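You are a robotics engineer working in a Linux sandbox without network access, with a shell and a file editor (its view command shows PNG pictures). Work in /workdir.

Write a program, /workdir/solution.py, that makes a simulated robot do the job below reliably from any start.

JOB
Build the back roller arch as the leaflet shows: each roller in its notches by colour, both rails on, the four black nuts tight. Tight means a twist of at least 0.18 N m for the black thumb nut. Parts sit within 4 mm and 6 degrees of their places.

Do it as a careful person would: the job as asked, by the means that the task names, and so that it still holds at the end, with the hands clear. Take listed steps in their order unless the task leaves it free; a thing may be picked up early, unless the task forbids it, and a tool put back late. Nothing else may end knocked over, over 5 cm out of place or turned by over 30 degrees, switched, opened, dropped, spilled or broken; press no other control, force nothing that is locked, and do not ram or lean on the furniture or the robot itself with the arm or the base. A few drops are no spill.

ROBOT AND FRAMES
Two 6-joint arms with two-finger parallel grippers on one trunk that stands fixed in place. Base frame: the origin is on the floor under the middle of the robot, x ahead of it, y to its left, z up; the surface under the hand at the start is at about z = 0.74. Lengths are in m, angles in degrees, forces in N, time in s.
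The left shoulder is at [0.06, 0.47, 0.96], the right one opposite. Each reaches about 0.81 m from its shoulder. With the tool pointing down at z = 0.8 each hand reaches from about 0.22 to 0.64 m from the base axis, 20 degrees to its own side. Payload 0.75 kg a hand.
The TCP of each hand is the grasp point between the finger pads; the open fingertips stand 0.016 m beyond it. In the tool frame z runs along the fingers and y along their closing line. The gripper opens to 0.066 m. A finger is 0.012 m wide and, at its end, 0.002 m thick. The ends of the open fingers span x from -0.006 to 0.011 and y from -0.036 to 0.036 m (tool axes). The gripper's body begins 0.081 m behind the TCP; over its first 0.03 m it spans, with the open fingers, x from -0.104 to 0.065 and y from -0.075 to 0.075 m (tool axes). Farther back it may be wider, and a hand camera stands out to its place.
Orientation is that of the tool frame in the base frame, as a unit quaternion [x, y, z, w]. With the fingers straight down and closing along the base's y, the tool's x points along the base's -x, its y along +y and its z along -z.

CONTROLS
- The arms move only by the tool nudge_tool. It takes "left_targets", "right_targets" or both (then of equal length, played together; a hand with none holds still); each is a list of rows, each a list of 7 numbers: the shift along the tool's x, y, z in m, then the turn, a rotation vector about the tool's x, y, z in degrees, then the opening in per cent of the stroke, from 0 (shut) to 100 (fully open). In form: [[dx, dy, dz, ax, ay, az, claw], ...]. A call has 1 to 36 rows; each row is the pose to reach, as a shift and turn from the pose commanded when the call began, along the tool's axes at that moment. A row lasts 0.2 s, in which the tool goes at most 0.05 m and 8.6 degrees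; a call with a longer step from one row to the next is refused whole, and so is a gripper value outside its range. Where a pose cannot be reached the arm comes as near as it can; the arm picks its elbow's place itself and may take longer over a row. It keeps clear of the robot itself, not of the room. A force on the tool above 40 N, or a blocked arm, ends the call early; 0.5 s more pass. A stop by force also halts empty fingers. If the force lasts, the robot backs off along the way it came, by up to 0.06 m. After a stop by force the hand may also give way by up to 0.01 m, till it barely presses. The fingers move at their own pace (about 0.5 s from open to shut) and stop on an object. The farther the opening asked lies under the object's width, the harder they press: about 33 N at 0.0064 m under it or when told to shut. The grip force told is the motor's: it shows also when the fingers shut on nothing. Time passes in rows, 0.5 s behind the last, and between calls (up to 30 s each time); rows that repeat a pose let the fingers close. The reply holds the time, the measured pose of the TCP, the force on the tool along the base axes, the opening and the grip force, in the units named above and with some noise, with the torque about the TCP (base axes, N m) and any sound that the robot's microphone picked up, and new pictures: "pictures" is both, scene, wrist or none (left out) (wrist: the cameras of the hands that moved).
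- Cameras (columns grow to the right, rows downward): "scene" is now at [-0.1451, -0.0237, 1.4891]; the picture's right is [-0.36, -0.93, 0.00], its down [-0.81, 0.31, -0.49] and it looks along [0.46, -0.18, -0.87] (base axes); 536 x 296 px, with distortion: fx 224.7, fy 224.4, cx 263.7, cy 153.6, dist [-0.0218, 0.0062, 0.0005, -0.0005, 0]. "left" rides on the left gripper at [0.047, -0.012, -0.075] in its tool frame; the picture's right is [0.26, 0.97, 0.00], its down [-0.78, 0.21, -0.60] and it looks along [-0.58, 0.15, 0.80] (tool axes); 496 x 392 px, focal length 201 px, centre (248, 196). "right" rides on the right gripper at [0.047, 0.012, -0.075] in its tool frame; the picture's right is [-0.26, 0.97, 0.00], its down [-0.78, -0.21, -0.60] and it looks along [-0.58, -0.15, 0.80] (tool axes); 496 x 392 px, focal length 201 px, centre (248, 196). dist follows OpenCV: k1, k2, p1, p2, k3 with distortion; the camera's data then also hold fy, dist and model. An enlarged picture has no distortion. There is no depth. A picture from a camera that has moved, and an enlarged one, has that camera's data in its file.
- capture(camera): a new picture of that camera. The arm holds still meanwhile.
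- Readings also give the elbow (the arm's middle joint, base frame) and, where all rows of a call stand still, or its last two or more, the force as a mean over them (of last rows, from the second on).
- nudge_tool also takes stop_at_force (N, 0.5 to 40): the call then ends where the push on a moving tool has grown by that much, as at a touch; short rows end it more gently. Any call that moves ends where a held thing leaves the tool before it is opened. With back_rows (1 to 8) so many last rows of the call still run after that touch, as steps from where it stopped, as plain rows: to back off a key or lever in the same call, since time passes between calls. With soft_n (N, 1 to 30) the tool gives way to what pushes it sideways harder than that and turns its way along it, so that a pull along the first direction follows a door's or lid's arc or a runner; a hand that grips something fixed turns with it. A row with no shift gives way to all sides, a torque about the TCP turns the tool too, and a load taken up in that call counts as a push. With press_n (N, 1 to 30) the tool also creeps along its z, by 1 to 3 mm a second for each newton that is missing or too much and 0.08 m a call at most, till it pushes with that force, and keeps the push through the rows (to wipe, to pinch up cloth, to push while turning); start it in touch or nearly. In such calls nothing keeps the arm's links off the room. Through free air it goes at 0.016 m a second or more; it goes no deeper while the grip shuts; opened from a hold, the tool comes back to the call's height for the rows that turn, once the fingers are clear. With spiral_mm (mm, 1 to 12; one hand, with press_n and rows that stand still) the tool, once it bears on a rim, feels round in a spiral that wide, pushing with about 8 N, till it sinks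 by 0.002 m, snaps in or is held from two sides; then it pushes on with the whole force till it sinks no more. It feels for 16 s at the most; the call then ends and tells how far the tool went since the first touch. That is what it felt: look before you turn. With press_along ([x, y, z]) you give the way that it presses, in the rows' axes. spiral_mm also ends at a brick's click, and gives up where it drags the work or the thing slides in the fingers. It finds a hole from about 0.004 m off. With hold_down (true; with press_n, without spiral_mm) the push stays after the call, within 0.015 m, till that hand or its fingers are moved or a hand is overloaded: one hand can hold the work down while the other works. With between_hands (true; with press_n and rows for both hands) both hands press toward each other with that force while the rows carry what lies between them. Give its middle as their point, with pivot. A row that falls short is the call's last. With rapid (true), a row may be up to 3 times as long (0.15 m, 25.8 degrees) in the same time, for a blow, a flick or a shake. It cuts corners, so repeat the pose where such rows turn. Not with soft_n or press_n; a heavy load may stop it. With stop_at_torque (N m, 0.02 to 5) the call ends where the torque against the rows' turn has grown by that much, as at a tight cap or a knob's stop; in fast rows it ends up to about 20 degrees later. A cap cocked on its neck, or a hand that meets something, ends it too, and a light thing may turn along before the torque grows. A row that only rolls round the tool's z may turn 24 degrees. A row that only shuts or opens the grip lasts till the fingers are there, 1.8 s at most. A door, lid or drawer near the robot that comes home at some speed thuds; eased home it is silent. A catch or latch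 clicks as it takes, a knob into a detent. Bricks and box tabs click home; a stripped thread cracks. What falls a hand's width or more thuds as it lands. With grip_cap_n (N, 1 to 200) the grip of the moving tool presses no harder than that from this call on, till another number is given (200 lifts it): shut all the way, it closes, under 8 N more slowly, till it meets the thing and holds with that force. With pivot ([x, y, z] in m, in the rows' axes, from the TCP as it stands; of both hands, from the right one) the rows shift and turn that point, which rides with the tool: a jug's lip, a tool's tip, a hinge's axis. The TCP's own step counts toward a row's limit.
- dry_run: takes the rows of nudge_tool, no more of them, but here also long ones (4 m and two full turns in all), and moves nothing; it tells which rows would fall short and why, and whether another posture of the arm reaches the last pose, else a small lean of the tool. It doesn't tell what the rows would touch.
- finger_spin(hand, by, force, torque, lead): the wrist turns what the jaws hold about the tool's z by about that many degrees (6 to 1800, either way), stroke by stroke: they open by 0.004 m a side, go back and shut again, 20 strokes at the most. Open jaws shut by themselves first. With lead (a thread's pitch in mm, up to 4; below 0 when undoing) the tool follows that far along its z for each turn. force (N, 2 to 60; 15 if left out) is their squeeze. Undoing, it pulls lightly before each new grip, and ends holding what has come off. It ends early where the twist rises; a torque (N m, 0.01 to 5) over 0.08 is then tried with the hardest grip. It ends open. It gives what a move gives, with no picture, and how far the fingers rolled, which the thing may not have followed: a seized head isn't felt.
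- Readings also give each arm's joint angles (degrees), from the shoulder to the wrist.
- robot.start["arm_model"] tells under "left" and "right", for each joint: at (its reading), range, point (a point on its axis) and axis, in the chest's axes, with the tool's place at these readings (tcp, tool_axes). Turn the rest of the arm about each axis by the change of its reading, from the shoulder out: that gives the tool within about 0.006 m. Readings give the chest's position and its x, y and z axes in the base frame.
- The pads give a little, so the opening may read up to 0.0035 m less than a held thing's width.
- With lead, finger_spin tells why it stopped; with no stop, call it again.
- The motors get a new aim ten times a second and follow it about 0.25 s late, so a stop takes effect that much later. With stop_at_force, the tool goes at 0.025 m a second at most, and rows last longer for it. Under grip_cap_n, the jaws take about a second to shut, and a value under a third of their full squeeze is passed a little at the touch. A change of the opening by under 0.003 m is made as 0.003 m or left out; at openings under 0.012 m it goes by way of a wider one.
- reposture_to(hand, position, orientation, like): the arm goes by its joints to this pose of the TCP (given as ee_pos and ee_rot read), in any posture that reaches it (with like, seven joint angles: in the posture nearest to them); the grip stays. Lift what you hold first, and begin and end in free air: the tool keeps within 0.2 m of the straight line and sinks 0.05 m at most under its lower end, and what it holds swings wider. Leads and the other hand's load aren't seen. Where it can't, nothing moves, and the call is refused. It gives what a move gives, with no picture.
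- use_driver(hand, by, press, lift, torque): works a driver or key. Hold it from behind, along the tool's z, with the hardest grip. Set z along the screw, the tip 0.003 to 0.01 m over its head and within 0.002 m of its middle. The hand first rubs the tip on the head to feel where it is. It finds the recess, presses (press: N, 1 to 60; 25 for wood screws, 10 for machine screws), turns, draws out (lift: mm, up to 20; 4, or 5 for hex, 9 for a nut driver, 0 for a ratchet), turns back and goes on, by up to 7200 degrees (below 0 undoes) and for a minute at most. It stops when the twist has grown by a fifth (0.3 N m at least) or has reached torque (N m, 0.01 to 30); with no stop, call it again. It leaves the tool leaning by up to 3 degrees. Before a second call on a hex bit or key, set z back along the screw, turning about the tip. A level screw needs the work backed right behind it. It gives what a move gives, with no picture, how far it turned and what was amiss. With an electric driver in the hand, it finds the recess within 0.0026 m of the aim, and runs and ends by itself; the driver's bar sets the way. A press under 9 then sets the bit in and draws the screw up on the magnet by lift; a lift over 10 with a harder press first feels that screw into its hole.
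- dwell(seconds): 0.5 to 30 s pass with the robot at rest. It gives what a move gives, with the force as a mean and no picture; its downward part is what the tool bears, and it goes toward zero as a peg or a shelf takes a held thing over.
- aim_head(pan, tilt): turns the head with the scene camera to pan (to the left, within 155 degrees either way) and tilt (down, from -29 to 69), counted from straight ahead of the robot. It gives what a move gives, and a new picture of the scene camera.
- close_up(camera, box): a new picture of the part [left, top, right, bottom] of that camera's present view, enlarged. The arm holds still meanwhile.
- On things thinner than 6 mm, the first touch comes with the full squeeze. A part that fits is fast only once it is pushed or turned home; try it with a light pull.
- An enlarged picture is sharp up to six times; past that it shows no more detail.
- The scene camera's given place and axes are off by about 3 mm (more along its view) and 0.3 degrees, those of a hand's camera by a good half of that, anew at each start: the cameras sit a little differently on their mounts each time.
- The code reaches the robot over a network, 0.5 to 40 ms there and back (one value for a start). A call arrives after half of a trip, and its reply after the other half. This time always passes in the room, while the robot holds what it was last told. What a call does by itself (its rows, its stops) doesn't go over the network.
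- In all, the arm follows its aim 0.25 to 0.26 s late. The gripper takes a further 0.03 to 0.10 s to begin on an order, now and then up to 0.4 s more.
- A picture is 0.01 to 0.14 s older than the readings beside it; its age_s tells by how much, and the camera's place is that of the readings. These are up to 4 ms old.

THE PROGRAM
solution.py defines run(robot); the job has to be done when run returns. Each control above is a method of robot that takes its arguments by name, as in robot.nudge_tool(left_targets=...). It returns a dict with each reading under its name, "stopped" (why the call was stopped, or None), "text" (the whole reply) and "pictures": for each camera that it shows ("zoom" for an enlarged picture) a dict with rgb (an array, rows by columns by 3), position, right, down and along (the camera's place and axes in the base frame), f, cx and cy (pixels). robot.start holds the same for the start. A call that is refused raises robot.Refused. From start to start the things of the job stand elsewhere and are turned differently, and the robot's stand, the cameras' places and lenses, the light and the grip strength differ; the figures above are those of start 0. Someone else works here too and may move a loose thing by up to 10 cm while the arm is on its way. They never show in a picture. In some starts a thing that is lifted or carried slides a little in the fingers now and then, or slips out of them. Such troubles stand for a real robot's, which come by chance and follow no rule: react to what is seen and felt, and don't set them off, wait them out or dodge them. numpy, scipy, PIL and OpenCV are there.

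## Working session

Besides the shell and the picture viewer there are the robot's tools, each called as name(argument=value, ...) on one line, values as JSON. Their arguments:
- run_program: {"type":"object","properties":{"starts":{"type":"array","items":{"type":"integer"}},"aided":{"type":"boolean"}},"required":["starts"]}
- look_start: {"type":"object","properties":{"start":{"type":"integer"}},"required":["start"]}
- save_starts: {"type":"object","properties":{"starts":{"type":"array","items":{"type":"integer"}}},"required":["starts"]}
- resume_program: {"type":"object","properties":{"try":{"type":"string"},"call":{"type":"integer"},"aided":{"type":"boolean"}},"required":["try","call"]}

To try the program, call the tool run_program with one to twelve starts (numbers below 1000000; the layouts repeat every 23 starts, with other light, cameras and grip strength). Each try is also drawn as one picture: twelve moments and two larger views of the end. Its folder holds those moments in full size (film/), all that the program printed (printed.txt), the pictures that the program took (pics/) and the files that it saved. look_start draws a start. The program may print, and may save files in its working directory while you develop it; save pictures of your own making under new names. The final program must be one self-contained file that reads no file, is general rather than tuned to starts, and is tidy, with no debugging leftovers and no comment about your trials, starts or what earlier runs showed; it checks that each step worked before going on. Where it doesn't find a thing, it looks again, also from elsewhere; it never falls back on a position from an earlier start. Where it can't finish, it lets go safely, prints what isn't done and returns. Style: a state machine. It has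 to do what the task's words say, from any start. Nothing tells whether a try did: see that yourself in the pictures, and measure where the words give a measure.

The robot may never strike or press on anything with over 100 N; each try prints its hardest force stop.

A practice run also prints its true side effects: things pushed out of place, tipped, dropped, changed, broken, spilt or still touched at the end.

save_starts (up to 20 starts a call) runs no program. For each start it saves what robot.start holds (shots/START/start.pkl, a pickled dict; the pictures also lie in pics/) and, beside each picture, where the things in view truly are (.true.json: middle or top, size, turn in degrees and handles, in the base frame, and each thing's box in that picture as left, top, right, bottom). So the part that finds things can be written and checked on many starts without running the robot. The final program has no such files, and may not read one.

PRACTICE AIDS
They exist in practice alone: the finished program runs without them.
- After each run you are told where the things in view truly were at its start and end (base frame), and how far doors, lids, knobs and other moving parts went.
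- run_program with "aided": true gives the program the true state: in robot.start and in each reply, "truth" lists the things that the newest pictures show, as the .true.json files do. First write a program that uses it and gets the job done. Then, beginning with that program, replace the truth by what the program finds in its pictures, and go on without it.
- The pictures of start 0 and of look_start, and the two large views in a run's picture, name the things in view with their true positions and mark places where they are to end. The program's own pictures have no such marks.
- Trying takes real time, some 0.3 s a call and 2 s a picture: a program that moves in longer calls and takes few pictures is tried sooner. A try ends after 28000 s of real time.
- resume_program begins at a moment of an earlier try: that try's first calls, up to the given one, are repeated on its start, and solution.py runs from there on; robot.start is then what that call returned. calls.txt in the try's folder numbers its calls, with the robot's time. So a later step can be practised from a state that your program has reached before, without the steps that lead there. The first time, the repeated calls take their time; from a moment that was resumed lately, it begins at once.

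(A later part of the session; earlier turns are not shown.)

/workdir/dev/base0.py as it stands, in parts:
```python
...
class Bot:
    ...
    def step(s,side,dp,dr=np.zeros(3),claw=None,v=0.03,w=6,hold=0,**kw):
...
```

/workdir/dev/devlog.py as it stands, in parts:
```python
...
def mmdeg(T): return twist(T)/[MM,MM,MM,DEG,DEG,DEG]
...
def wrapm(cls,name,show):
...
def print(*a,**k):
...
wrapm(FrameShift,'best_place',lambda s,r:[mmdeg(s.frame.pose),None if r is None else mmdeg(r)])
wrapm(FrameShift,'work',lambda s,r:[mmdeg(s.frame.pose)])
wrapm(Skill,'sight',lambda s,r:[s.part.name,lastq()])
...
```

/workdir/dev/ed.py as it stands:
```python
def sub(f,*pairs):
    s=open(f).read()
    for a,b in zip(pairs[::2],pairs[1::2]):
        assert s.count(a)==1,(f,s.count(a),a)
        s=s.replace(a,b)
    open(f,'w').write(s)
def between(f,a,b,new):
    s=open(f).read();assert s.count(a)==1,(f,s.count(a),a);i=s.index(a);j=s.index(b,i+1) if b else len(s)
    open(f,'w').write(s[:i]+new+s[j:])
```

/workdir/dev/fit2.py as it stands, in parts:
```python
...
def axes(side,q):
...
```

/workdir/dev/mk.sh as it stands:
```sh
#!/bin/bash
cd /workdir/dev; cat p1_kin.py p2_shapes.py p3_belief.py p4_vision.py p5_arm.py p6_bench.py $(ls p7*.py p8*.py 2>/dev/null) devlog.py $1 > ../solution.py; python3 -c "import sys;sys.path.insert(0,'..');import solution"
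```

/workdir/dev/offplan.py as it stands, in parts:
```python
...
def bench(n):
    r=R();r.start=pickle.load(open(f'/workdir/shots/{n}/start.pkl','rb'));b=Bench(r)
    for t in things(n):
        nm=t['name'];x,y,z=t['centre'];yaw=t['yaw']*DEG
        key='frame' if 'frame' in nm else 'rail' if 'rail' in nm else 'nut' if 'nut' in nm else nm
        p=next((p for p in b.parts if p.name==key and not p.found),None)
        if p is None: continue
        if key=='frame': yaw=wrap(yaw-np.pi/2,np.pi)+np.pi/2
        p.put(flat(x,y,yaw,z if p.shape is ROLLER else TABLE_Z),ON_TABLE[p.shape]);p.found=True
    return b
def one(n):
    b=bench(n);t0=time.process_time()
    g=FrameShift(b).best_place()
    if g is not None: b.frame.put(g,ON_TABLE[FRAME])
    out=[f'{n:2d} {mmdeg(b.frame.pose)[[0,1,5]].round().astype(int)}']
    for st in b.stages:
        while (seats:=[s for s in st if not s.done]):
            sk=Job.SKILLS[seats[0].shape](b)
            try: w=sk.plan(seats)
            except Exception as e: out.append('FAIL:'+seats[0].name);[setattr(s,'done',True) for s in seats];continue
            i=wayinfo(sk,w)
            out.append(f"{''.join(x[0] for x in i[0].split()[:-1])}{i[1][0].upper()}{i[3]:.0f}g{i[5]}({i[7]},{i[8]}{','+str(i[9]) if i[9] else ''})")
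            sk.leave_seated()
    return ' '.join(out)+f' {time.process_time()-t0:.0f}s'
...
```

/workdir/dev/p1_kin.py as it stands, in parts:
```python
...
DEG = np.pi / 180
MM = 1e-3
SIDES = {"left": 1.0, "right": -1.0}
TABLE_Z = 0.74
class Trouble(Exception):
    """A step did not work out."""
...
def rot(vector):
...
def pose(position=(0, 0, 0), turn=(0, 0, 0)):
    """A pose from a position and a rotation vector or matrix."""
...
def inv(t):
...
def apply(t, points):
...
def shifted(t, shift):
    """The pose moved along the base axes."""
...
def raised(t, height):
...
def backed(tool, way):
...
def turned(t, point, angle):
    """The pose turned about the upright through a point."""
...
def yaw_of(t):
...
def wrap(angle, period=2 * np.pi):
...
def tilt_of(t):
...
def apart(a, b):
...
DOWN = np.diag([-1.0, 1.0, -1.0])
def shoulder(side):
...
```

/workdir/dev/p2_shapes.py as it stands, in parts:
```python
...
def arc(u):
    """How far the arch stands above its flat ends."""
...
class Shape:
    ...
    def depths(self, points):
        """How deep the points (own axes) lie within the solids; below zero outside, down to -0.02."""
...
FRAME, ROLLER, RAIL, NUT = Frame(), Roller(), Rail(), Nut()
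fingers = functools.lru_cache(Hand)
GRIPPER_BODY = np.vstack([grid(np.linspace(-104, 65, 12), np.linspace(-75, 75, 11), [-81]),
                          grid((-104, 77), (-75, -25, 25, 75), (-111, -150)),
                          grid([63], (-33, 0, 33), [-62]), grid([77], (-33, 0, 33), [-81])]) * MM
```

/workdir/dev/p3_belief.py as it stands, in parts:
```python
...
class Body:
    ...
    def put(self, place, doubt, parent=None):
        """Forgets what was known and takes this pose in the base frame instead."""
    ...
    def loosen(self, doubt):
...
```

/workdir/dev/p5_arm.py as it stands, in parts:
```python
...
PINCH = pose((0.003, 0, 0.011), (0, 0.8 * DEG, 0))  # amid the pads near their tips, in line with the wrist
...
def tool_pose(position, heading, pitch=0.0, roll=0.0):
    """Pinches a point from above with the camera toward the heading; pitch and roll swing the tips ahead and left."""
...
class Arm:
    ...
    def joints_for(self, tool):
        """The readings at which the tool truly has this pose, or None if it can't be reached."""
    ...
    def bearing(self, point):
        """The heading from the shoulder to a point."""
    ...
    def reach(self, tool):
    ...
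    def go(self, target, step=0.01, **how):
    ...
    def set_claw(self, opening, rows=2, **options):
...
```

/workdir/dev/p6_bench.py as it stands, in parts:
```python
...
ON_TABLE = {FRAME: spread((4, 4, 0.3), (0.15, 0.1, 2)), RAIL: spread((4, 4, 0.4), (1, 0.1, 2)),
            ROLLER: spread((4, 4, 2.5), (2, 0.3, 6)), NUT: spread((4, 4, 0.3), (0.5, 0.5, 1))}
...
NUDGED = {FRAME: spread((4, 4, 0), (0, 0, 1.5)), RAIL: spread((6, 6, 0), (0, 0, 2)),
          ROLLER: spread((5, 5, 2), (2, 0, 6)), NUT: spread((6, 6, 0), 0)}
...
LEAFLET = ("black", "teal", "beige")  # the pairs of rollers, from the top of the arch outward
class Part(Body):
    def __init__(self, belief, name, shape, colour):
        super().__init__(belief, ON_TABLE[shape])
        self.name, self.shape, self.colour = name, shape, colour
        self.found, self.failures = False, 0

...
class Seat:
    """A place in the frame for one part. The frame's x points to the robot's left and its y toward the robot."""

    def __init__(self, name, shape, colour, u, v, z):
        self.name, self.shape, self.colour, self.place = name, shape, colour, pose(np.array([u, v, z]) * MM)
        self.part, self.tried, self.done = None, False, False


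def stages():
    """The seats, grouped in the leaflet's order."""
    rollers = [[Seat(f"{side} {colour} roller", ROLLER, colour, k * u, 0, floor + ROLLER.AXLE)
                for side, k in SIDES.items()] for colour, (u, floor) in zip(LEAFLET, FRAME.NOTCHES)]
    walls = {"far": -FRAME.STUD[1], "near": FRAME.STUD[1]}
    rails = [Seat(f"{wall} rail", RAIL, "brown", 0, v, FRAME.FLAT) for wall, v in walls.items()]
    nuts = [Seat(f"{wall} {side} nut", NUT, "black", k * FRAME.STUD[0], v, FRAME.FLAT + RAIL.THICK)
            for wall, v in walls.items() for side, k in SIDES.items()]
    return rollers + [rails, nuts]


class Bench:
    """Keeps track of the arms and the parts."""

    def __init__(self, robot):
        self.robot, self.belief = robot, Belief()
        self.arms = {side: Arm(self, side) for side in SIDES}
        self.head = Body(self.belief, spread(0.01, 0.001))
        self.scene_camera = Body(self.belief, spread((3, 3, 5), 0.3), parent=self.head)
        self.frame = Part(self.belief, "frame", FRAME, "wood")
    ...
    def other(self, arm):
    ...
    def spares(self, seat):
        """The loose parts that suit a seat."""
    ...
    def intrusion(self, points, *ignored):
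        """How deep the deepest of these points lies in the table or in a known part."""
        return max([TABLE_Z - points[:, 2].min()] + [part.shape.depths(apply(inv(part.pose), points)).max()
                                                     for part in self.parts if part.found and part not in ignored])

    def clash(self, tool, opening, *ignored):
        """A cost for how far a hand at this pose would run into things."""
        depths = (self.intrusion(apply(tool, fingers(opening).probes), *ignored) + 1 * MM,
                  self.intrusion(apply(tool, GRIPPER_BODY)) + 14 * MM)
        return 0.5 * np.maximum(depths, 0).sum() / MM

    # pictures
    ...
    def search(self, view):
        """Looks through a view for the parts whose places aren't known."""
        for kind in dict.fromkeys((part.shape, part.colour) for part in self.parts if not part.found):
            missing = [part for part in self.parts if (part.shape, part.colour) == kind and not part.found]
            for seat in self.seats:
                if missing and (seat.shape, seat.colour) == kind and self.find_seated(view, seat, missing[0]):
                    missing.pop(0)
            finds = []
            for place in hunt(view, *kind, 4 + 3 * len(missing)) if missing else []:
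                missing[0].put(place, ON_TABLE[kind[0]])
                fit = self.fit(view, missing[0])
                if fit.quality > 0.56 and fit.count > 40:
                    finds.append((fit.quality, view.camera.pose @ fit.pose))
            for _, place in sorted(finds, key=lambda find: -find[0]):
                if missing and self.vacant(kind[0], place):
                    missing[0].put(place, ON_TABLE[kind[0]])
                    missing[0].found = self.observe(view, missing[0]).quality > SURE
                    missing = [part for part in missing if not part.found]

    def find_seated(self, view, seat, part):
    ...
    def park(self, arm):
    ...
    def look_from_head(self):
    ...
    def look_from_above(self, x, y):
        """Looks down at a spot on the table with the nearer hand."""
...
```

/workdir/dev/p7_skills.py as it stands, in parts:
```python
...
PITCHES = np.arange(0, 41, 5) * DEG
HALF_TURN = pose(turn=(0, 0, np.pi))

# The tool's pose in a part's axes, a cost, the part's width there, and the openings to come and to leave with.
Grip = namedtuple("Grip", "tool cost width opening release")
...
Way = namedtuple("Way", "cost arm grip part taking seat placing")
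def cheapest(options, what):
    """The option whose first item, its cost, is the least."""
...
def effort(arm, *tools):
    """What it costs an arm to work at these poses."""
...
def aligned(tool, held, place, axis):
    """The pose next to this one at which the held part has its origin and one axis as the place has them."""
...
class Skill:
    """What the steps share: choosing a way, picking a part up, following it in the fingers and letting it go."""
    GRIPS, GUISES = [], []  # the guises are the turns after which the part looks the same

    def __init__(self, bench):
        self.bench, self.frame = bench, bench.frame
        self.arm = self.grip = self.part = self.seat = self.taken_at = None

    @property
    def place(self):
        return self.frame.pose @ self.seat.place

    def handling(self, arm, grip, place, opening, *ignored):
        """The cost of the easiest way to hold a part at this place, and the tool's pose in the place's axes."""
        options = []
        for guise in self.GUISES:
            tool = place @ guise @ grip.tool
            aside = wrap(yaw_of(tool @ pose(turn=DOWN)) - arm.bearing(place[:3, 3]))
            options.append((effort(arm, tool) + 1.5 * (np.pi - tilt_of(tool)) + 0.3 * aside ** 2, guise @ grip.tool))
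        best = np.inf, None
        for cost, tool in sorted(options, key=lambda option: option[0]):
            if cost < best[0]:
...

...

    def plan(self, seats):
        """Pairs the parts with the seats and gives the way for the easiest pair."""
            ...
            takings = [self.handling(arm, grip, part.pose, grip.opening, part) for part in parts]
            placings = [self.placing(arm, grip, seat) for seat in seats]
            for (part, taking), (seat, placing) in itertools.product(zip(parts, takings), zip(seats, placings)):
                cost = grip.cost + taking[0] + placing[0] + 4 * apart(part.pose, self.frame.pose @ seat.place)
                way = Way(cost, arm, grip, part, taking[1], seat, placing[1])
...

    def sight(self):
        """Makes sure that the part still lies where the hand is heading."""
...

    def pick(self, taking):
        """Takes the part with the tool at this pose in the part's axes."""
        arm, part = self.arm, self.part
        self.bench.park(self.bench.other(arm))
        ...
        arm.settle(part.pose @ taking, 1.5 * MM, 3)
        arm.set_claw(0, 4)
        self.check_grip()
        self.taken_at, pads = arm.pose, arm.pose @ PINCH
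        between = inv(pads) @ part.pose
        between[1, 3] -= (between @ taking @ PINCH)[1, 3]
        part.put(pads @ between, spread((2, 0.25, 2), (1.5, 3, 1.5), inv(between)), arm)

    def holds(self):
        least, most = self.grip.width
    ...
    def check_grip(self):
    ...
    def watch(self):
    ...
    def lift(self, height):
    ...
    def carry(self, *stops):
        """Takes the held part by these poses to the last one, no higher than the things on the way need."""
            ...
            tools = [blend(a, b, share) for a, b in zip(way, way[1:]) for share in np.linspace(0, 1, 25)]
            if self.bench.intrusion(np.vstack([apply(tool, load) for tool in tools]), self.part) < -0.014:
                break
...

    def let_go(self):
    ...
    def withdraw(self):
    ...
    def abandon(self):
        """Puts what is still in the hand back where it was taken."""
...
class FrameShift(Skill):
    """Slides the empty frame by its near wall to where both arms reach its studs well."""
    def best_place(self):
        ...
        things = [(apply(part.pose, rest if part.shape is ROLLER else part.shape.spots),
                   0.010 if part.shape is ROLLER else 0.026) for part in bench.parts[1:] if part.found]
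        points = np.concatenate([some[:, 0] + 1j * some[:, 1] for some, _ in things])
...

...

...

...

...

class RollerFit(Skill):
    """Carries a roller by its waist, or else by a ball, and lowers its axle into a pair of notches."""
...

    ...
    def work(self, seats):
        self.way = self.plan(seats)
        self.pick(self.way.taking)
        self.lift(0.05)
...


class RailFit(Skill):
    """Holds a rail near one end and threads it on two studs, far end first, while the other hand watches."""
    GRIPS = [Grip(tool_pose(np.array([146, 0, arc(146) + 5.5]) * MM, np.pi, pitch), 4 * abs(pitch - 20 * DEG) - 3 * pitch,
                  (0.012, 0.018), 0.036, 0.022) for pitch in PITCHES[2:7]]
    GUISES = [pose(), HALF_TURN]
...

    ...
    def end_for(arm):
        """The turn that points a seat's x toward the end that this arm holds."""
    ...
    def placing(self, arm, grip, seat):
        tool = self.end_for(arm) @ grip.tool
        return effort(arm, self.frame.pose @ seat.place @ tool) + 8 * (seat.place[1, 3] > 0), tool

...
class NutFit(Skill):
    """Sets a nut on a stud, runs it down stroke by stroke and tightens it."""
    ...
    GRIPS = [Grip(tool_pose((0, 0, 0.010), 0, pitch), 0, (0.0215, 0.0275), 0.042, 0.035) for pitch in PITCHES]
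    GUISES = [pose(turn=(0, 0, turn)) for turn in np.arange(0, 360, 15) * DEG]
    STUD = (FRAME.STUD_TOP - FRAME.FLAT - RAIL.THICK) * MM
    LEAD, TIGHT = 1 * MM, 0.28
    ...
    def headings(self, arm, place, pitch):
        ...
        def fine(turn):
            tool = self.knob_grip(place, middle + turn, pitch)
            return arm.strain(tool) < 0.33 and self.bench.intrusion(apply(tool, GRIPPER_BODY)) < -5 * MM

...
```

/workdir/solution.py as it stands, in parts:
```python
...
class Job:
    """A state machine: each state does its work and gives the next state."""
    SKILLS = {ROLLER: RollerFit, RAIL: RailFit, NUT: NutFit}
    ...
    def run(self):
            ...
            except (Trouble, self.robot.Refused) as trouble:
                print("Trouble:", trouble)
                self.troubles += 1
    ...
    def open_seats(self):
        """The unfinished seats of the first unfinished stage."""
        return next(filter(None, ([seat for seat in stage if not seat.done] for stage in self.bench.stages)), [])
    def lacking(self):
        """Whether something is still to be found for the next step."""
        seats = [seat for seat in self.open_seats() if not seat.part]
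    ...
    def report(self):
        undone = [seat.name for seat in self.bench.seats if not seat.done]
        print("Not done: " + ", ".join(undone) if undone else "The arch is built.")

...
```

```bash
cd /workdir/dev; sed -i 's/sk.leave_seated()/S._ls(sk)/' offplan.py; export OMP_NUM_THREADS=1 OPENBLAS_NUM_THREADS=1; time python3 offplan.py "range(23)"
```

```text
 0 [ 508 -109   90] rbR1g0(1,1) lbR2g1(6,6) rtR1g0(1,7) ltL2g1(9,35) rbR1g0(1,14) lbL2g1(22,22) fR4g0(11,11) nL10g2(21,21) frR2g0(1,1,120) nlL2g0(1,1,120) nrR2g0(1,1,120) flL3g5(26,26,80) 7s
 1 [ 506 -100   91] rbR1g0(1,1) lbR2g2(13,11) rtR1g0(1,7) ltL2g1(6,35) rbR1g0(1,14) lbL2g1(15,22) fR3g0(11,11) nL10g2(21,21) nlL1g0(1,1,120) nrR2g0(1,1,120) frR2g0(1,1,120) flL3g4(21,21,80) 7s
 2 [ 581 -114   93] rbR2g1(6,22) lbR5g4(21,21) rtR1g1(6,9) ltL7g6(17,44) rbR1g0(1,14) lbL7g6(26,32) nR10g0(11,11) FAIL:far rail nrR2g0(1,1,120) nlL2g3(16,16,100) frR3g3(16,16,120) flL11g7(36,36,20) 6s
 3 [539  -6  90] rbR2g1(6,29) lbL2g1(6,35) rtR2g1(6,15) ltL2g1(6,22) lbL2g0(1,14) rbR2g0(1,14) fR3g3(26,26) nL10g2(21,21) nlL1g0(1,1,120) nrR1g0(1,1,120) frR2g3(16,16,120) flL2g3(16,16,110) 7s
 4 [ 505 -122   91] rbR1g0(1,1) lbR1g1(6,6) rtR1g0(1,7) ltL2g2(11,36) rbR1g0(1,14) lbL2g2(18,24) fR4g0(11,11) nL10g2(21,21) nlL2g0(1,1,120) frR2g0(1,1,120) nrR2g0(1,1,120) flL4g6(31,31,90) 7s
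 5 [543  26  86] lbL2g1(6,29) rbR2g1(6,35) ltL1g1(6,15) rtR2g1(6,22) lbL1g0(1,14) rbR2g1(9,15) fR3g3(26,26) nL10g0(11,11) nrR2g0(1,1,120) nlL2g0(1,1,120) flL2g3(16,16,110) FAIL:far right nut 6s
 6 [532 -15  91] rbR2g1(6,29) lbL2g1(6,35) rtR1g1(6,15) ltL2g1(6,22) rbR2g0(1,14) lbL2g0(1,14) fR2g2(21,21) nL10g2(21,21) nlL1g0(1,1,120) nrR2g0(1,1,120) flL2g2(11,11,100) frR2g2(11,11,120) 7s
 7 [528 -67  89] rbR1g1(6,9) lbL3g2(11,43) rtR1g0(1,7) ltL2g1(6,35) rbR1g0(1,14) lbL2g1(9,22) fR3g0(11,11) nL10g2(21,21) nlL1g0(1,1,120) nrR2g0(1,1,120) flL3g5(26,26,90) FAIL:far right nut 7s
 8 [ 539 -118  106] rbR1g1(6,6) lbR2g2(11,11) rtR1g0(1,7) ltL3g0(1,42) rbR2g0(1,14) lbL2g1(15,22) fL3g3(26,26) nR12g0(11,11) nrR2g0(1,1,120) nlL2g0(1,1,120) frR2g2(11,11,100) flL3g4(21,21,90) 7s
 9 [ 577 -102   94] rbR2g1(6,22) lbR6g4(21,21) rtR1g1(6,9) ltL4g4(21,40) rbR1g0(1,14) lbL3g4(29,29) nL10g2(21,21) FAIL:far rail nrR2g0(1,1,120) nlL2g2(11,11,120) frR2g3(16,16,110) flL5g7(36,36,50) 6s
10 [527  -4  89] lbL2g1(6,29) rbR2g1(6,29) ltL2g1(6,15) rtR2g1(6,15) rbR2g0(1,14) lbL2g0(1,14) fR2g2(21,21) nL10g2(21,21) nrR2g0(1,1,120) nlL2g0(1,1,120) frR2g1(6,6,120) flL2g2(11,11,110) 7s
11 [ 499 -113   93] rbR1g0(1,1) lbR1g1(6,6) rtR1g0(1,7) ltL2g1(9,35) rbR1g0(1,14) lbL2g1(22,22) fR4g0(11,11) nL10g2(21,21) nlL1g0(1,1,120) frR2g0(1,1,120) nrR2g0(1,1,120) flL5g7(36,36,110) 7s
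12 [ 518 -116   96] rbR1g0(1,1) lbR2g1(6,6) rtR1g0(1,7) ltL3g1(9,35) rbR1g0(1,14) lbL3g1(22,22) fR4g0(11,11) nL10g2(21,21) nlL1g0(1,1,120) nrR2g0(1,1,120) frR2g0(1,1,120) flL3g4(21,21,70) 8s
13 [524  -3  90] lbL2g1(6,29) rbR2g1(6,29) ltL2g1(6,15) rtR2g1(6,15) rbR2g0(1,14) lbL2g0(1,14) fL2g2(21,21) nR10g1(16,16) nlL1g0(1,1,120) nrR2g0(1,1,120) flL2g2(11,11,120) frR2g1(6,6,120) 8s
14 [537 -19  90] rbR2g1(6,29) lbL2g1(6,35) rtR2g1(6,15) ltL2g1(6,22) lbL2g0(1,14) rbR2g0(1,14) fR3g2(21,21) nL10g2(21,21) nrR1g0(1,1,120) nlL2g0(1,1,120) frR2g2(11,11,120) flL7g7(36,36,120) 7s
15 [534 -15  92] rbR2g1(6,29) lbL2g1(6,35) rtR1g1(6,15) ltL2g1(6,22) rbR1g0(1,14) lbL2g0(1,14) fL2g3(26,26) nR10g0(11,11) nlL1g0(1,1,120) nrR2g0(1,1,120) flL2g2(11,11,100) frR2g2(11,11,110) 7s
16 [534 -11  90] rbR2g1(6,29) lbL2g1(6,35) rtR2g1(6,15) ltL2g1(6,22) lbL2g0(1,14) rbR2g0(1,14) fR3g2(21,21) nL10g1(16,16) nrR1g0(1,1,120) nlL2g0(1,1,120) frR2g2(11,11,120) flL2g3(16,16,120) 8s
17 [577  69  86] lbL2g2(11,24) rbR7g4(21,46) ltL2g1(6,22) rtR3g3(16,38) lbL1g1(6,15) rbR3g2(24,30) nR10g2(21,21) FAIL:far rail nrR2g0(1,1,120) nlL2g0(1,1,120) flL3g4(21,21,100) frR5g8(41,41,90) 6s
18 [537  30  85] lbL2g1(6,29) rbR2g1(6,35) ltL1g1(6,15) rtR2g1(6,22) lbL1g0(1,14) rbR2g1(6,15) fR2g2(21,21) nL10g0(11,11) nlL2g0(1,1,120) nrR2g0(1,1,120) flL2g2(11,11,100) frR2g2(11,11,100) 8s
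19 [560 -14  90] rbR2g1(6,35) lbL2g1(6,42) rtR2g1(6,22) ltL2g1(6,29) lbL2g1(6,15) rbR2g0(1,14) fR7g4(31,31) nL10g2(21,21) nlL1g0(1,1,120) nrR2g0(1,1,120) frR3g4(21,21,110) flL8g7(36,36,110) 6s
20 [551  52  89] lbL2g1(6,22) rbR3g2(11,43) ltL1g1(6,9) rtR2g1(6,35) lbL1g0(1,14) rbR2g1(15,22) fL4g4(31,31) nR10g2(21,21) nrR2g0(1,1,120) nlL2g0(1,1,120) frR4g6(31,31,100) FAIL:far left nut 6s
21 [ 507 -118   94] rbR1g0(1,1) lbR2g1(9,6) rtR1g0(1,7) ltL2g1(6,35) rbR1g0(1,14) lbL2g1(15,22) fR6g0(11,11) nL10g2(21,21) nrR1g0(1,1,120) nlL2g0(1,1,120) frR2g0(1,1,120) flL3g4(21,21,70) 8s
22 [ 509 -109   90] rbR1g0(1,1) lbR2g1(9,6) rtR1g0(1,7) ltL2g1(6,35) rbR1g0(1,14) lbL2g1(15,22) fR4g0(11,11) nL10g2(21,21) nlL1g0(1,1,120) nrR2g0(1,1,120) frR2g0(1,1,120) flL3g5(26,26,80) 7s
real	1m25.743s
user	2m39.839s
sys	0m3.140s
```

```bash
cd /workdir/dev; cat > q2.py <<'E'
from offplan import *
RailFit.GRIPS=[Grip(tool_pose(np.array([146, 0, arc(146) + 5.5]) * MM, np.pi, p), 0,(0.012, 0.018), 0.036, 0.022) for p in PITCHES]
def q3(arm,t):
    q=arm.joints_for(t); return '--' if q is None else f'{q[2]/DEG:.0f}'
def q5(arm,t):
    q=arm.joints_for(t); return '--' if q is None else f'{q[4]/DEG:.0f}/{q[2]/DEG:.0f}'
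for n in eval(sys.argv[1]):
    b=bench(n);g=FrameShift(b).best_place();b.frame.put(g,ON_TABLE[FRAME])
    print('==',n,'nuts',[(p.pose[:2,3]*1000).round() for p in b.nuts if p.found],'rest x',np.mean([p.pose[0,3] for p in b.rollers]).round(3),'frame',mmdeg(g)[[0,1,5]].round())
    for arm in b.arms.values():
        for r in b.rails:
            p=r.pose if r.pose[0,0]<0 else r.pose@HALF_TURN
            s=[q5(arm,p@G.tool) for G in RailFit.GRIPS]
            if set(s)!={'--'}: print('  take',arm.side,r.pose[:2,3].round(2),*s)
        for d in (0,.02,.035):
            f=shifted(g,(-d,0,0));seat=b.stages[3][0]
            s=[q3(arm,raised(f@seat.place@RailFit.end_for(arm)@G.tool,.03)) for G in RailFit.GRIPS]
            if set(s)!={'--'}: print('  far ',arm.side,d,*s)
E
python3 q2.py 2,9,17,19,7,20
```

```text
== 2 nuts [array([401., 152.]), array([683., 145.]), array([ 432., -376.]), array([ 490., -427.])] rest x 0.413 frame [ 581. -114.   93.]
  take left [0.56 0.1 ] 56/77 51/81 46/85 41/89 38/92 36/95 35/97 35/99 37/101
  take right [ 0.54 -0.33] 34/119 28/123 21/126 16/130 -- 13/136 -- -- --
  far  right 0.02 -- 27 33 37 40 43 44 46 47
  far  right 0.035 36 41 44 47 50 52 53 54 55
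== 9 nuts [array([488., 160.]), array([562., 164.]), array([ 481., -395.]), array([ 651., -398.])] rest x 0.436 frame [ 577. -102.   94.]
  take left [0.56 0.11] 55/78 50/82 45/86 41/89 37/93 35/95 34/98 35/100 37/102
  far  left 0.035 -- -- -- -- -- -- -- -- 35
  take right [ 0.55 -0.34] 35/117 28/121 22/125 15/129 -- -- -- -- --
  far  right 0.02 -- -- 29 34 38 40 42 44 45
  far  right 0.035 33 38 42 45 48 50 52 53 54
== 17 nuts [array([606., 370.]), array([679., 362.]), array([ 447., -206.]), array([ 725., -235.])] rest x 0.436 frame [577.  69.  86.]
  take left [0.56 0.32] 37/113 30/118 24/121 18/125 13/129 12/132 -- -- --
  far  left 0.02 -- -- -- -- 28 33 36 39 41
  far  left 0.035 -- 25 32 37 41 44 47 49 50
  take right [ 0.61 -0.15] 58/73 52/77 47/82 42/85 38/89 35/92 34/95 34/97 35/99
  far  right 0.02 -- -- -- -- -- -- -- -- 37
  far  right 0.035 -- -- -- -- -- -- 35 42 47
== 19 nuts [array([496., 261.]), array([673., 133.]), array([ 421., -303.]), array([ 692., -323.])] rest x 0.418 frame [560. -14.  90.]
  take left [0.58 0.21] 48/92 42/96 37/100 32/104 28/107 25/110 25/113 27/115 30/117
  far  left 0 -- -- -- -- -- -- -- 31 36
  far  left 0.02 -- -- -- -- 28 36 42 46 49
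  far  left 0.035 -- -- -- 33 41 46 50 54 57
  take right [ 0.56 -0.24] 42/104 36/108 30/112 25/115 21/118 20/121 21/124 25/126 30/128
  far  right 0 -- -- -- -- -- 29 35 40 43
  far  right 0.02 -- -- -- 33 40 45 49 52 54
  far  right 0.035 -- 29 37 44 49 53 56 59 61
== 7 nuts [array([443., 206.]), array([662., 205.]), array([ 473., -362.]), array([ 743., -295.])] rest x 0.391 frame [528. -67.  89.]
  take left [0.52 0.15] 47/94 42/98 38/101 34/104 32/106 30/109 31/111 33/113 36/114
  far  left 0 -- -- -- -- -- -- -- 34 39
  far  left 0.02 -- -- -- -- 25 36 42 47 51
  far  left 0.035 -- -- -- 29 39 45 50 54 58
  take right [ 0.49 -0.3 ] 31/125 25/129 19/132 14/135 13/138 15/141 -- -- --
  far  right 0 43 48 53 56 59 62 65 67 68
  far  right 0.02 54 58 61 65 68 70 72 74 75
  far  right 0.035 60 64 67 70 73 75 77 79 80
== 20 nuts [array([452., 377.]), array([755., 354.]), array([ 419., -227.]), array([ 697., -223.])] rest x 0.413 frame [551.  52.  89.]
  take left [0.56 0.31] 38/112 32/116 25/119 20/123 16/126 15/129 18/132 -- --
  far  left 0 -- -- 26 34 40 44 47 50 52
  far  left 0.02 30 38 43 48 52 55 57 59 61
  far  left 0.035 42 47 52 55 59 61 64 66 67
  take right [ 0.53 -0.16] 46/97 40/101 35/104 31/107 27/110 26/113 26/115 28/118 32/119
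  far  right 0 -- -- -- -- -- -- -- -- 35
  far  right 0.02 -- -- -- -- -- 31 39 44 48
  far  right 0.035 -- -- -- -- 35 42 48 52 56
```

```bash
cd /workdir/dev; cat > edit2.py <<'E'
from ed import *
sub('p6_bench.py',
'''        """How deep the deepest of these points lies in the table or in a known part."""
        return max([TABLE_Z - points[:, 2].min()] + [part.shape.depths(apply(inv(part.pose), points)).max()
                                                     for part in self.parts if part.found and part not in ignored])
''','''        """How deep the deepest of these points lies in a known part."""
        return max((part.shape.depths(apply(inv(part.pose), points)).max() for part in self.parts
                    if part.found and part not in ignored), default=-1)

    def clearance(self, points, *ignored):
        """How near these points come to the table or to a known part."""
        return min(points[:, 2].min() - TABLE_Z, -self.intrusion(points, *ignored))
''',
'''        depths = (self.intrusion(apply(tool, fingers(opening).probes), *ignored) + 1 * MM,
                  self.intrusion(apply(tool, GRIPPER_BODY)) + 14 * MM)
        return 0.5 * np.maximum(depths, 0).sum() / MM
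''','''        depths = (1 * MM - self.clearance(apply(tool, fingers(opening).probes), *ignored),
                  14 * MM - self.clearance(apply(tool, GRIPPER_BODY)))
        return 0.5 * np.maximum(depths, 0).sum() / MM

    def astray(self, part):
        """Whether a loose part lies tilted or on the frame."""
        spots = np.abs(apply(inv(self.frame.pose) @ part.pose, part.shape.spots))[:, :2]
        return tilt_of(part.pose) > 12 * DEG or (spots < (FRAME.LENGTH * MM, FRAME.OUTER * MM)).all(1).any()
''',
'self.found, self.failures = False, 0','self.found, self.awkward, self.home = False, False, None',
'''    def __init__(self, name, shape, colour, u, v, z):
        self.name, self.shape, self.colour, self.place = name, shape, colour, pose(np.array([u, v, z]) * MM)
''','''    def __init__(self, name, shape, colour, place, cost=0.0):
        self.name, self.shape, self.colour, self.place, self.cost = name, shape, colour, place, cost
''')
between('p6_bench.py','def stages():','class Bench:','''def stages():
    """The seats, grouped in the leaflet's order."""
    def at(*place):
        return pose(np.array(place) * MM)

    rollers = [[Seat(f"{side} {colour} roller", ROLLER, colour, at(k * u, 0, floor + ROLLER.AXLE))
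                for side, k in SIDES.items()] for colour, (u, floor) in zip(LEAFLET, FRAME.NOTCHES)]
    walls = {"far": -FRAME.STUD[1], "near": FRAME.STUD[1]}
    rails = [Seat(f"{wall} rail", RAIL, "brown", at(0, v, FRAME.FLAT), 8 * (v > 0)) for wall, v in walls.items()]
    nuts = [Seat(f"{wall} {side} nut", NUT, "black", at(k * FRAME.STUD[0], v, FRAME.FLAT + RAIL.THICK))
            for wall, v in walls.items() for side, k in SIDES.items()]
    return rollers + [rails, nuts]


''')
sub('p7_skills.py',
'''            tool = place @ guise @ grip.tool
            aside = wrap(yaw_of(tool @ pose(turn=DOWN)) - arm.bearing(place[:3, 3]))
            options.append((effort(arm, tool) + 1.5 * (np.pi - tilt_of(tool)) + 0.3 * aside ** 2, guise @ grip.tool))
''','''            tool = place @ guise @ grip.tool
            lean, aside = np.pi - tilt_of(tool), wrap(yaw_of(tool @ pose(turn=DOWN)) - arm.bearing(place[:3, 3]))
            if lean < 60 * DEG:
                options.append((effort(arm, tool) + 1.5 * lean + 0.3 * aside ** 2, guise @ grip.tool))
''',
'''        return effort(arm, self.frame.pose @ seat.place @ tool) + 8 * (seat.place[1, 3] > 0), tool''',
'''        return effort(arm, self.frame.pose @ seat.place @ tool), tool''',
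'self.bench.intrusion(np.vstack([apply(tool, load) for tool in tools]), self.part) < -0.014','self.bench.clearance(np.vstack([apply(tool, load) for tool in tools]), self.part) > 0.014',
'self.bench.intrusion(apply(tool, GRIPPER_BODY)) < -5 * MM','self.bench.clearance(apply(tool, GRIPPER_BODY)) > 5 * MM',
'''    GRIPS, GUISES = [], []  # the guises are the turns after which the part looks the same
''','''    GRIPS, GUISES = [], []  # the guises are the turns after which the part looks the same
''',
'''        arm.set_claw(0, 4)
        self.check_grip()
        self.taken_at, pads = arm.pose, arm.pose @ PINCH
''','''        arm.set_claw(0, 4)
        self.check_grip()

    def pick(self, taking):
        arm, part = self.arm, self.part
        self.grasp(taking)
        self.taken_at, pads = arm.pose, arm.pose @ PINCH
''',
'''    def pick(self, taking):
        """Takes the part with the tool at this pose in the part's axes."""
''','''    def grasp(self, taking):
        """Shuts the fingers on the part with the tool at this pose in the part's axes."""
''',
'''        way = self.plan(seats)
        self.part.put(self.part.pose @ way''','''        way = self.plan(self.bench.spares(seats[0]), seats)
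        self.part.put(self.part.pose @ way''',
'''        way = self.plan(seats)
        self.first_grip''','''        way = self.plan(self.bench.spares(seats[0]), seats)
        self.first_grip''',
'self.way = self.plan(seats)','self.way = self.plan(self.bench.spares(seats[0]), seats)',
'0.010 if part.shape is ROLLER else 0.026','0.007 if part.shape is ROLLER else 0.026',
'''    GUISES = [pose(turn=(0, 0, turn)) for turn in np.arange(0, 360, 15) * DEG]
''','''    GUISES = SPINS
''',
'''HALF_TURN = pose(turn=(0, 0, np.pi))
''','''HALF_TURN = pose(turn=(0, 0, np.pi))
SPINS = [pose(turn=(0, 0, turn)) for turn in np.arange(0, 360, 15) * DEG]
''',
'''class RollerFit(Skill):''','''class EndDraw(Skill):
    """Draws an end of the loaded frame nearer by its near stud, till the work at its far stud is within reach."""
    GRIPS = [Grip(tool_pose((0, 0, 0), 0, pitch), 0, (0.0015, 0.009), 0.02, 0.02) for pitch in PITCHES]
    GUISES = SPINS
    STEP = 0.008

    def stud(self, arm, v):
        return pose(np.array([SIDES[arm.side] * FRAME.STUD[0], v * FRAME.STUD[1], FRAME.STUD_TOP - 6]) * MM)

    def wanted(self, arm):
        """Whether this arm's end is too far off, and can come nearer while the empty rest gives way a little at most."""
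        def distance(some):
            return np.linalg.norm(((self.frame.pose @ self.stud(some, -1))[:3, 3] - shoulder(some.side))[:2])

        rail = RailFit(self.bench).placing(arm, RailFit.GRIPS[2], self.bench.stages[3][0])[0]
        near_stud = self.frame.pose @ self.stud(arm, 1)
        homes = sorted((part.home for part in self.bench.rollers), key=lambda home: apart(home, near_stud))
        room = near_stud[0, 3] - np.median([home[0, 3] for home in homes[:3]]) - 0.04
        return room > self.STEP and (distance(arm) > 0.665 or rail > 0.3 and distance(arm) < distance(self.bench.other(arm)))

    def work(self, arm):
        stud, self.arm, self.part = self.stud(arm, 1), arm, self.frame
        _, tool, self.grip = cheapest([(*self.handling(arm, grip, self.frame.pose @ stud, grip.opening), grip)
                                       for grip in self.GRIPS], "near stud")
        self.grasp(stud @ tool)
        start = arm.pose
        for way in np.arange(1, 8) * self.STEP:
            arm.go(shifted(start, way * self.frame.pose[:3, 1]), 0.003)
            self.frame.loosen(NUDGED[FRAME])
            self.sight()
            if not self.wanted(arm):
                break
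        self.let_go()
        self.withdraw()


class RollerFit(Skill):''')
between('p7_skills.py','    def plan(self, seats):','    def sight(self):','''    def ways(self, parts, seats):
        for arm, grip in itertools.product(self.bench.arms.values(), self.GRIPS):
            takings = [self.handling(arm, grip, part.pose, grip.opening, part) for part in parts]
            if np.isfinite([taking[0] for taking in takings]).any():
                for seat, (part, taking) in itertools.product(seats, zip(parts, takings)):
                    placing = self.placing(arm, grip, seat) if part is parts[0] else placing
                    cost = grip.cost + seat.cost + taking[0] + placing[0] + 4 * apart(part.pose, self.frame.pose @ seat.place)
                    yield Way(cost, arm, grip, part, taking[1], seat, placing[1])

    def plan(self, parts, seats):
        """Pairs the parts with the seats and gives the way for the easiest pair."""
        best = {}
        for way in sorted(self.ways(parts, seats), key=lambda way: way.cost):
            if way.cost < self.DEAREST:
                best.setdefault((parts.index(way.part), seats.index(way.seat)), way)
        costs = np.full((len(parts), len(seats)), 100.0)
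        for pair, way in best.items():
            costs[pair] = way.cost
        paired = [best[pair] for pair in zip(*linear_sum_assignment(costs)) if pair in best]
        for part in parts:
            part.awkward = not paired
        way = cheapest(paired, seats[0].name)
        self.arm, self.grip, self.part, self.seat = way.arm, way.grip, way.part, way.seat
        return way

''')
sub('p7_skills.py','''                for seat, (part, taking) in itertools.product(seats, zip(parts, takings)):
                    placing = self.placing(arm, grip, seat) if part is parts[0] else placing
''','''                placings = [self.placing(arm, grip, seat) for seat in seats]
                for (part, taking), (seat, placing) in itertools.product(zip(parts, takings), zip(seats, placings)):
''','''    GRIPS, GUISES = [], []  # the guises are the turns after which the part looks the same
''','''    GRIPS, GUISES = [], []  # the guises are the turns after which the part looks the same
    DEAREST = 25
''')
E
python3 edit2.py
cat > p7b_relay.py <<'E'
class Relay(Skill):
    """Moves a part that lies badly to a free place, from where it can be taken as usual."""
    AXIS, DEAREST = None, 60

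    def rests(self, part):
        """Poses in which the part may be let go, each with a cost."""
        return [(other.home, 0) for other in self.bench.parts if other.shape is part.shape]

    def spots(self, part):
        """The best few rests that are free, as seats."""
        goals = [self.frame.pose @ seat.place for seat in self.bench.seats
                 if (seat.shape, seat.colour) == (part.shape, part.colour) and not seat.part]
        return [Seat(part.name, part.shape, part.colour, inv(self.frame.pose) @ place,
                     cost + 20 * min(apart(place, goal) for goal in goals))
                for place, cost in self.rests(part)
                if self.bench.intrusion(apply(place, part.shape.corners), part) < -5 * MM]

    def placing(self, arm, grip, seat):
        return self.handling(arm, grip, self.frame.pose @ seat.place, grip.release, *self.moved)

    def over_spot(self, height):
        return raised(aligned(self.place @ self.way.placing, self.part, self.place, self.AXIS), height)

    def set_down(self):
        self.carry(self.over_spot(0.03))
        self.arm.go(self.over_spot(0.008))
        self.watch()
        self.arm.go(self.over_spot(0), 0.003)
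        self.let_go()
        self.part.put(self.place, ON_TABLE[self.part.shape] + NUDGED[self.part.shape])
        self.part.found = tilt_of(self.place) < 5 * DEG
        self.withdraw()

    def work(self, part):
        self.moved = [part]
        self.way = self.plan([part], self.spots(part))
        self.pick(self.way.taking)
        self.lift(0.035)
        self.set_down()


class RollerRelay(Relay):
    GRIPS = [Grip(backed(tool_pose((0, 0, 0), np.pi / 2, pitch), -0.004), abs(pitch), *RollerFit.GRIPS[0][2:])
             for pitch in np.arange(-20, 21, 10) * DEG]
    GRIPS += [Grip(tool_pose((0, k * ROLLER.BALL_AT * MM, 0), np.pi / 2, pitch), 2, *RollerFit.GRIPS[-1][2:])
              for k in (1, -1) for pitch in np.arange(-30, 41, 10) * DEG]
    GUISES, AXIS = RollerFit.GUISES, 1


class RailRelay(Relay):
    GRIPS = [Grip(tool_pose(np.array([u, 0, arc(u) + 5.5]) * MM, np.pi, pitch), abs(u) / 146, *RailFit.GRIPS[0][2:])
             for u in (-146, -73, 0, 73, 146) for pitch in np.arange(-20, 41, 10) * DEG]
    GUISES, AXIS = RailFit.GUISES, 0


class NutRelay(Relay):
    """Also rights a nut, in two goes if it lies upside down: first on its rim, then on its foot."""
    GRIPS = NutFit.GRIPS + [Grip(backed(tool_pose((0, 0, 0.008), 0, pitch), 0.002), 1, *NutFit.GRIPS[0][2:])
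                            for pitch in np.r_[-175:0:10, 45:180:10] * DEG]
    GUISES, AXIS = SPINS, 2

    def rests(self, part):
        """On the bare table where the rails lay."""
        points = sorted((apply(rail.home, (u, 0, 0)) for rail in self.bench.rails for u in np.arange(-0.12, 0.17, 0.04)),
                        key=lambda point: np.linalg.norm(point - part.pose[:3, 3]))[:8]
        turns = [(np.eye(3), 0)]
        if tilt_of(part.pose) > 60 * DEG:
            points = points[::2]
            turns += [(rot((0, 0, yaw)) @ rot((0, tilt * DEG, 0)), cost) for yaw in np.arange(0, 360, 45) * DEG
                      for tilt, cost in ((25, 3), (90, 12), (100, 13))]
        places = [(pose(point, turn), cost) for point in points for turn, cost in turns]
        return [(raised(place, TABLE_Z - apply(place, NUT.corners)[:, 2].min()), cost) for place, cost in places]


E
cat > p8_job.py <<'E'
# ---------------------------------------------------------------- the job

class Job:
    """A state machine: each state does its work and gives the next state."""
    FITS = {ROLLER: RollerFit, RAIL: RailFit, NUT: NutFit}
    RELAYS = {ROLLER: RollerRelay, RAIL: RailRelay, NUT: NutRelay}
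    PATIENCE = 9  # troubles and detours since a seat was last filled

    def __init__(self, robot):
        self.robot, self.bench = robot, Bench(robot)
        self.skill, self.setbacks, self.most_done = None, 0, 0
        self.shifts, self.undrawn = 0, list(self.bench.arms.values())

    def run(self):
        state = self.survey
        while state:
            try:
                state = state()
            except (Trouble, self.robot.Refused) as trouble:
                print("Trouble:", trouble)
                self.setbacks += 1
                state = self.recover if self.setbacks < self.PATIENCE + 3 else self.report

    def open_seats(self):
        """The unfinished seats of the first unfinished stage."""
        return next(filter(None, ([seat for seat in stage if not seat.done] for stage in self.bench.stages)), [])

    def lacking(self):
        """Whether something is still to be found for the next step."""
        seats = [seat for seat in self.open_seats() if not seat.part]
        return not self.bench.frame.found or bool(seats) and len(self.bench.spares(seats[0])) < len(seats)

    def strays(self):
        return [part for part in self.bench.parts[1:] if part.loose and (part.awkward or self.bench.astray(part))]

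    def survey(self):
        self.bench.look_from_head()
        return self.search if self.lacking() else self.decide

    def search(self):
        middle = self.bench.frame.pose[1, 3] if self.bench.frame.found else 0
        for x, aside in ((0.45, 0.25), (0.6, 0.25), (0.5, 0.05), (0.45, -0.25), (0.6, -0.25), (0.5, -0.05)):
            self.bench.look_from_above(x, middle + aside)
            if not self.lacking():
                break
        if not self.bench.frame.found:
            raise Trouble("the frame is not to be seen")
        return self.decide

    def decide(self):
        bench, seats = self.bench, self.open_seats()
        done = sum(seat.done for seat in bench.seats)
        if done > self.most_done:
            self.most_done, self.setbacks = done, 0
        if not seats or self.setbacks >= self.PATIENCE:
            return self.finish
        if self.strays():
            return self.relay
        if not done and self.shifts < 3 and FrameShift(bench).best_place() is not None:
            return self.shift_frame
        self.undrawn = [arm for arm in self.undrawn if seats[0].shape is ROLLER or EndDraw(bench).wanted(arm)]
        return self.draw_end if seats[0].shape is not ROLLER and self.undrawn else self.assemble

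    def relay(self):
        part = self.strays()[0]
        self.skill = self.RELAYS[part.shape](self.bench)
        self.skill.work(part)
        self.setbacks += 1
        return self.decide if part.found else self.survey

    def shift_frame(self):
        self.shifts += 1
        self.skill = FrameShift(self.bench)
        self.skill.work()
        return self.decide

    def draw_end(self):
        self.skill = EndDraw(self.bench)
        self.skill.work(self.undrawn.pop())
        return self.decide

    def assemble(self):
        seats = self.open_seats()
        self.skill = self.FITS[seats[0].shape](self.bench)
        self.skill.work(seats)
        return self.survey if self.lacking() or seats[0].shape not in [seat.shape for seat in self.open_seats()] else self.decide

    def recover(self):
        if self.skill:
            self.skill.abandon()
        for arm in self.bench.arms.values():
            for part in self.bench.parts:
                if part.parent is arm:
                    part.put(part.pose, ON_TABLE[part.shape])
                    part.found = False
            if arm.claw == 0:
                arm.set_claw(arm.gap + 0.012)
                arm.go(backed(arm.pose, 0.02))
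        return self.survey if self.setbacks < self.PATIENCE else self.finish

    def finish(self):
        for arm in self.bench.arms.values():
            self.bench.park(arm)
        return self.report

    def report(self):
        undone = [seat.name for seat in self.bench.seats if not seat.done]
        print("Not done: " + ", ".join(undone) if undone else "The arch is built.")


def run(robot):
    Job(robot).run()
E
python3 - <<'E'
from ed import *
sub('p6_bench.py','''                    missing = [part for part in missing if not part.found]
''','''                    if missing[0].found and missing[0].home is None:
                        missing[0].home = missing[0].pose
                    missing = [part for part in missing if not part.found]
''')
sub('mk.sh','$(ls p7*.py p8*.py 2>/dev/null)','p7_skills.py p7b_relay.py p8_job.py')
sub('offplan.py','p.found=True','p.found=True;p.home=p.pose','''            sk=Job.SKILLS[seats[0].shape](b)
            try: w=sk.plan(seats)
            except Exception as e: out.append('FAIL:'+seats[0].name);[setattr(s,'done',True) for s in seats];continue
''','''            if seats[0].name=='far rail':
                for arm in list(b.arms.values())[::-1]:
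                    k=0
                    while EndDraw(b).wanted(arm) and k<7:
                        k+=1;b.frame.mean=turned(b.frame.pose,apply(b.frame.pose,(-SIDES[arm.side]*.165,0,0)),SIDES[arm.side]*.008/.33)
                    if k: out.append(f'DRAW{arm.side[0]}{k*8}')
            sk=Job.FITS[seats[0].shape](b)
            try: w=sk.plan(b.spares(seats[0]),seats)
            except Trouble as e:
                sp=b.spares(seats[0])
                if sp and len(out)<25:
                    r=Job.RELAYS[sp[0].shape](b);r.moved=sp[:1]
                    try: w=r.plan(sp[:1],r.spots(sp[0]));out.append(f'RELAY{(sp[0].pose[:2,3]*1000).round()}->{(r.place[:2,3]*1000).round()}c{w.cost:.0f}');sp[0].put(r.place,ON_TABLE[sp[0].shape]);continue
                    except Trouble: pass
                out.append('FAIL:'+seats[0].name+str(len(sp)));[setattr(s,'done',True) for s in seats];continue
''',"            out.append(f\"{''.join","            if w.cost>3.5+w.seat.cost or w.seat.shape is NUT and w.placing[1]<1.9: out.append(f\"{''.join")
sub('devlog.py',"wrapm(FrameShift,'work'","wrapm(EndDraw,'work',lambda s,r,a:[a.side,mmdeg(s.frame.pose)])\nwrapm(FrameShift,'work'")
E
./mk.sh;  export OMP_NUM_THREADS=1 OPENBLAS_NUM_THREADS=1; time python3 offplan.py "range(23)"
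```

```text
 0 [ 504 -109   90] fR4g0(11,11) flL3g4(21,21,70) 8s
 1 [ 502 -100   91] flL3g4(21,21,90) 7s
 2 [ 581 -114   93] lbR5g4(21,21) ltL7g6(17,44) lbL7g6(26,32) DRAWr24 DRAWl56 fR5g0(11,11) flL6g7(36,36,90) 6s
 3 [535  -6  90] DRAWr8 7s
 4 [ 505 -122   91] fR4g0(11,11) flL4g6(31,31,90) 7s
 5 [539  26  86] DRAWl16 FAIL:far right nut0 6s
 6 [528 -15  91] 7s
 7 [532 -67  91] flL3g5(26,26,100) RELAY[ 743. -295.]->[ 614. -297.]c8 8s
 8 [ 539 -118  106] DRAWr32 fR4g0(11,11) flL3g4(21,21,80) 8s
 9 [ 573 -102   94] lbR5g4(21,21) ltL4g4(21,40) DRAWr24 DRAWl32 fR4g0(11,11) flL4g5(26,26,60) 6s
10 [523  -4  89] 7s
11 [ 495 -113   93] fR4g0(11,11) flL5g7(36,36,120) 7s
12 [ 518 -116   98] fR4g0(11,11) flL3g4(21,21,80) 7s
13 [524  -3  90] 7s
14 [537 -19  90] flL7g7(36,36,120) 7s
15 [530 -15  92] DRAWr8 7s
16 [522  -5  88] 8s
17 [573  69  86] rbR7g6(16,38) DRAWr8 DRAWl32 fL4g0(11,11) frR5g8(41,41,85) 6s
18 [533  24  85] flL2g2(11,11,100) 8s
19 [556 -14  90] DRAWr24 flL7g7(36,36,110) 6s
20 [547  52  89] DRAWl8 frR4g6(31,31,100) RELAY[755. 354.]->[595. 309.]c9 8s
21 [ 507 -118   94] fR6g0(11,11) flL3g4(21,21,70) 8s
22 [ 509 -109   90] fR4g0(11,11) flL3g5(26,26,80) 8s
real	1m27.736s
user	2m41.301s
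sys	0m3.449s
```

```bash
cd /workdir/dev; cat > edit3.py <<'E'
from ed import *
between('p7_skills.py','    def wanted(self, arm):','    def work(self, arm):','''    def distance(self, arm):
        return np.linalg.norm(((self.frame.pose @ self.stud(arm, -1))[:3, 3] - shoulder(arm.side))[:2])

    def too_far(self, arm, by=0.0):
        """Whether this arm's end lies too far off by that much, for its far nut or for the far rail."""
        place = shifted(self.frame.pose, (-by, 0, 0)) @ self.bench.stages[3][0].place
        efforts = [effort(some, place @ RailFit.end_for(some) @ RailFit.GRIPS[3].tool) for some in self.bench.arms.values()]
        nearer = self.distance(arm) < self.distance(self.bench.other(arm))
        return self.distance(arm) > 0.66 + by or nearer and min(efforts) > 0.1

    def has_room(self, arm):
        """Whether the end can come a step nearer while the empty rest gives way by 0.02 m at most."""
        stud = self.frame.pose @ self.stud(arm, 1)
        homes = sorted((part.home for part in self.bench.rollers), key=lambda home: apart(home, stud))
        return stud[0, 3] - self.STEP - np.median([home[0, 3] for home in homes[:3]]) > 0.04

    def wanted(self, arms):
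        """Those of the arms whose ends are to be drawn, the farthest last."""
        return sorted((arm for arm in arms if self.too_far(arm, 0.016) and self.has_room(arm)), key=self.distance)

''')
sub('p7_skills.py','            if not self.wanted(arm):\n','            if not (self.too_far(arm) and self.has_room(arm)):\n',
 '0.036, 0.022) for pitch in PITCHES[2:7]]','0.036, 0.022) for pitch in PITCHES[1:7]]','4 * abs(pitch - 20 * DEG) - 3 * pitch','2 * abs(pitch - 25 * DEG)')
sub('p8_job.py','''        self.undrawn = [arm for arm in self.undrawn if seats[0].shape is ROLLER or EndDraw(bench).wanted(arm)]
        return self.draw_end if seats[0].shape is not ROLLER and self.undrawn else self.assemble
''','''        if seats[0].shape is RAIL:
            self.undrawn = EndDraw(bench).wanted(self.undrawn)
            if self.undrawn:
                return self.draw_end
        return self.assemble
''')
sub('offplan.py','''                for arm in list(b.arms.values())[::-1]:
                    k=0
                    while EndDraw(b).wanted(arm) and k<7:
''','''                und=list(b.arms.values())
                while (und:=EndDraw(b).wanted(und)):
                    k=0;arm=und.pop()
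                    while EndDraw(b).too_far(arm) and EndDraw(b).has_room(arm) and k<7:
''',"if w.cost>3.5+w.seat.cost or","if w.cost>3.5+w.seat.cost or w.seat.name=='far rail' or")
E
python3 edit3.py; ./mk.sh;  export OMP_NUM_THREADS=1 OPENBLAS_NUM_THREADS=1; python3 offplan.py "range(23)"
```

```text
 0 [ 504 -109   90] fR2g0(6,6) flL3g4(21,21,70) 8s
 1 [ 502 -100   91] fR2g0(6,6) flL3g4(21,21,90) 7s
 2 [ 581 -114   93] lbR5g4(21,21) ltL7g6(17,44) lbL7g6(26,32) DRAWl56 DRAWr32 fR3g0(6,6) flL4g8(41,41,100) 7s
 3 [535  -6  90] fR4g4(26,26) 7s
 4 [ 505 -122   91] fR2g0(6,6) flL4g6(31,31,90) 7s
 5 [539  26  86] fR3g4(26,26) FAIL:far right nut0 6s
 6 [528 -15  91] fR3g3(21,21) 8s
 7 [532 -67  91] fR3g0(6,6) flL3g5(26,26,100) RELAY[ 743. -295.]->[ 614. -297.]c8 8s
 8 [ 539 -118  106] DRAWr32 fR3g0(6,6) flL3g4(21,21,80) 8s
 9 [ 573 -102   94] lbR5g4(21,21) ltL4g4(21,40) DRAWl32 DRAWr32 fR3g0(6,6) flL4g5(26,26,60) 6s
10 [523  -4  89] fR3g2(16,16) 7s
11 [ 495 -113   93] fR2g0(6,6) flL5g7(36,36,120) 7s
12 [ 518 -116   98] fR2g0(6,6) flL3g4(21,21,80) 8s
13 [524  -3  90] fL3g3(21,21) 8s
14 [537 -19  90] fR4g4(26,26) flL7g7(36,36,120) 7s
15 [530 -15  92] fL3g4(26,26) 7s
16 [522  -5  88] fR3g2(16,16) 8s
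17 [573  69  86] rbR7g6(16,38) DRAWl32 fL4g1(11,11) frR5g8(41,41,85) 6s
18 [533  24  85] fR3g3(21,21) flL2g2(11,11,100) 7s
19 [556 -14  90] DRAWr24 fR3g2(16,16) flL7g7(36,36,110) 6s
20 [547  52  89] fL5g2(16,16) frR4g6(31,31,100) RELAY[755. 354.]->[635. 311.]c9 7s
21 [ 507 -118   94] fR4g0(6,6) flL3g4(21,21,70) 8s
22 [ 509 -109   90] fR2g0(6,6) flL3g5(26,26,80) 7s
```

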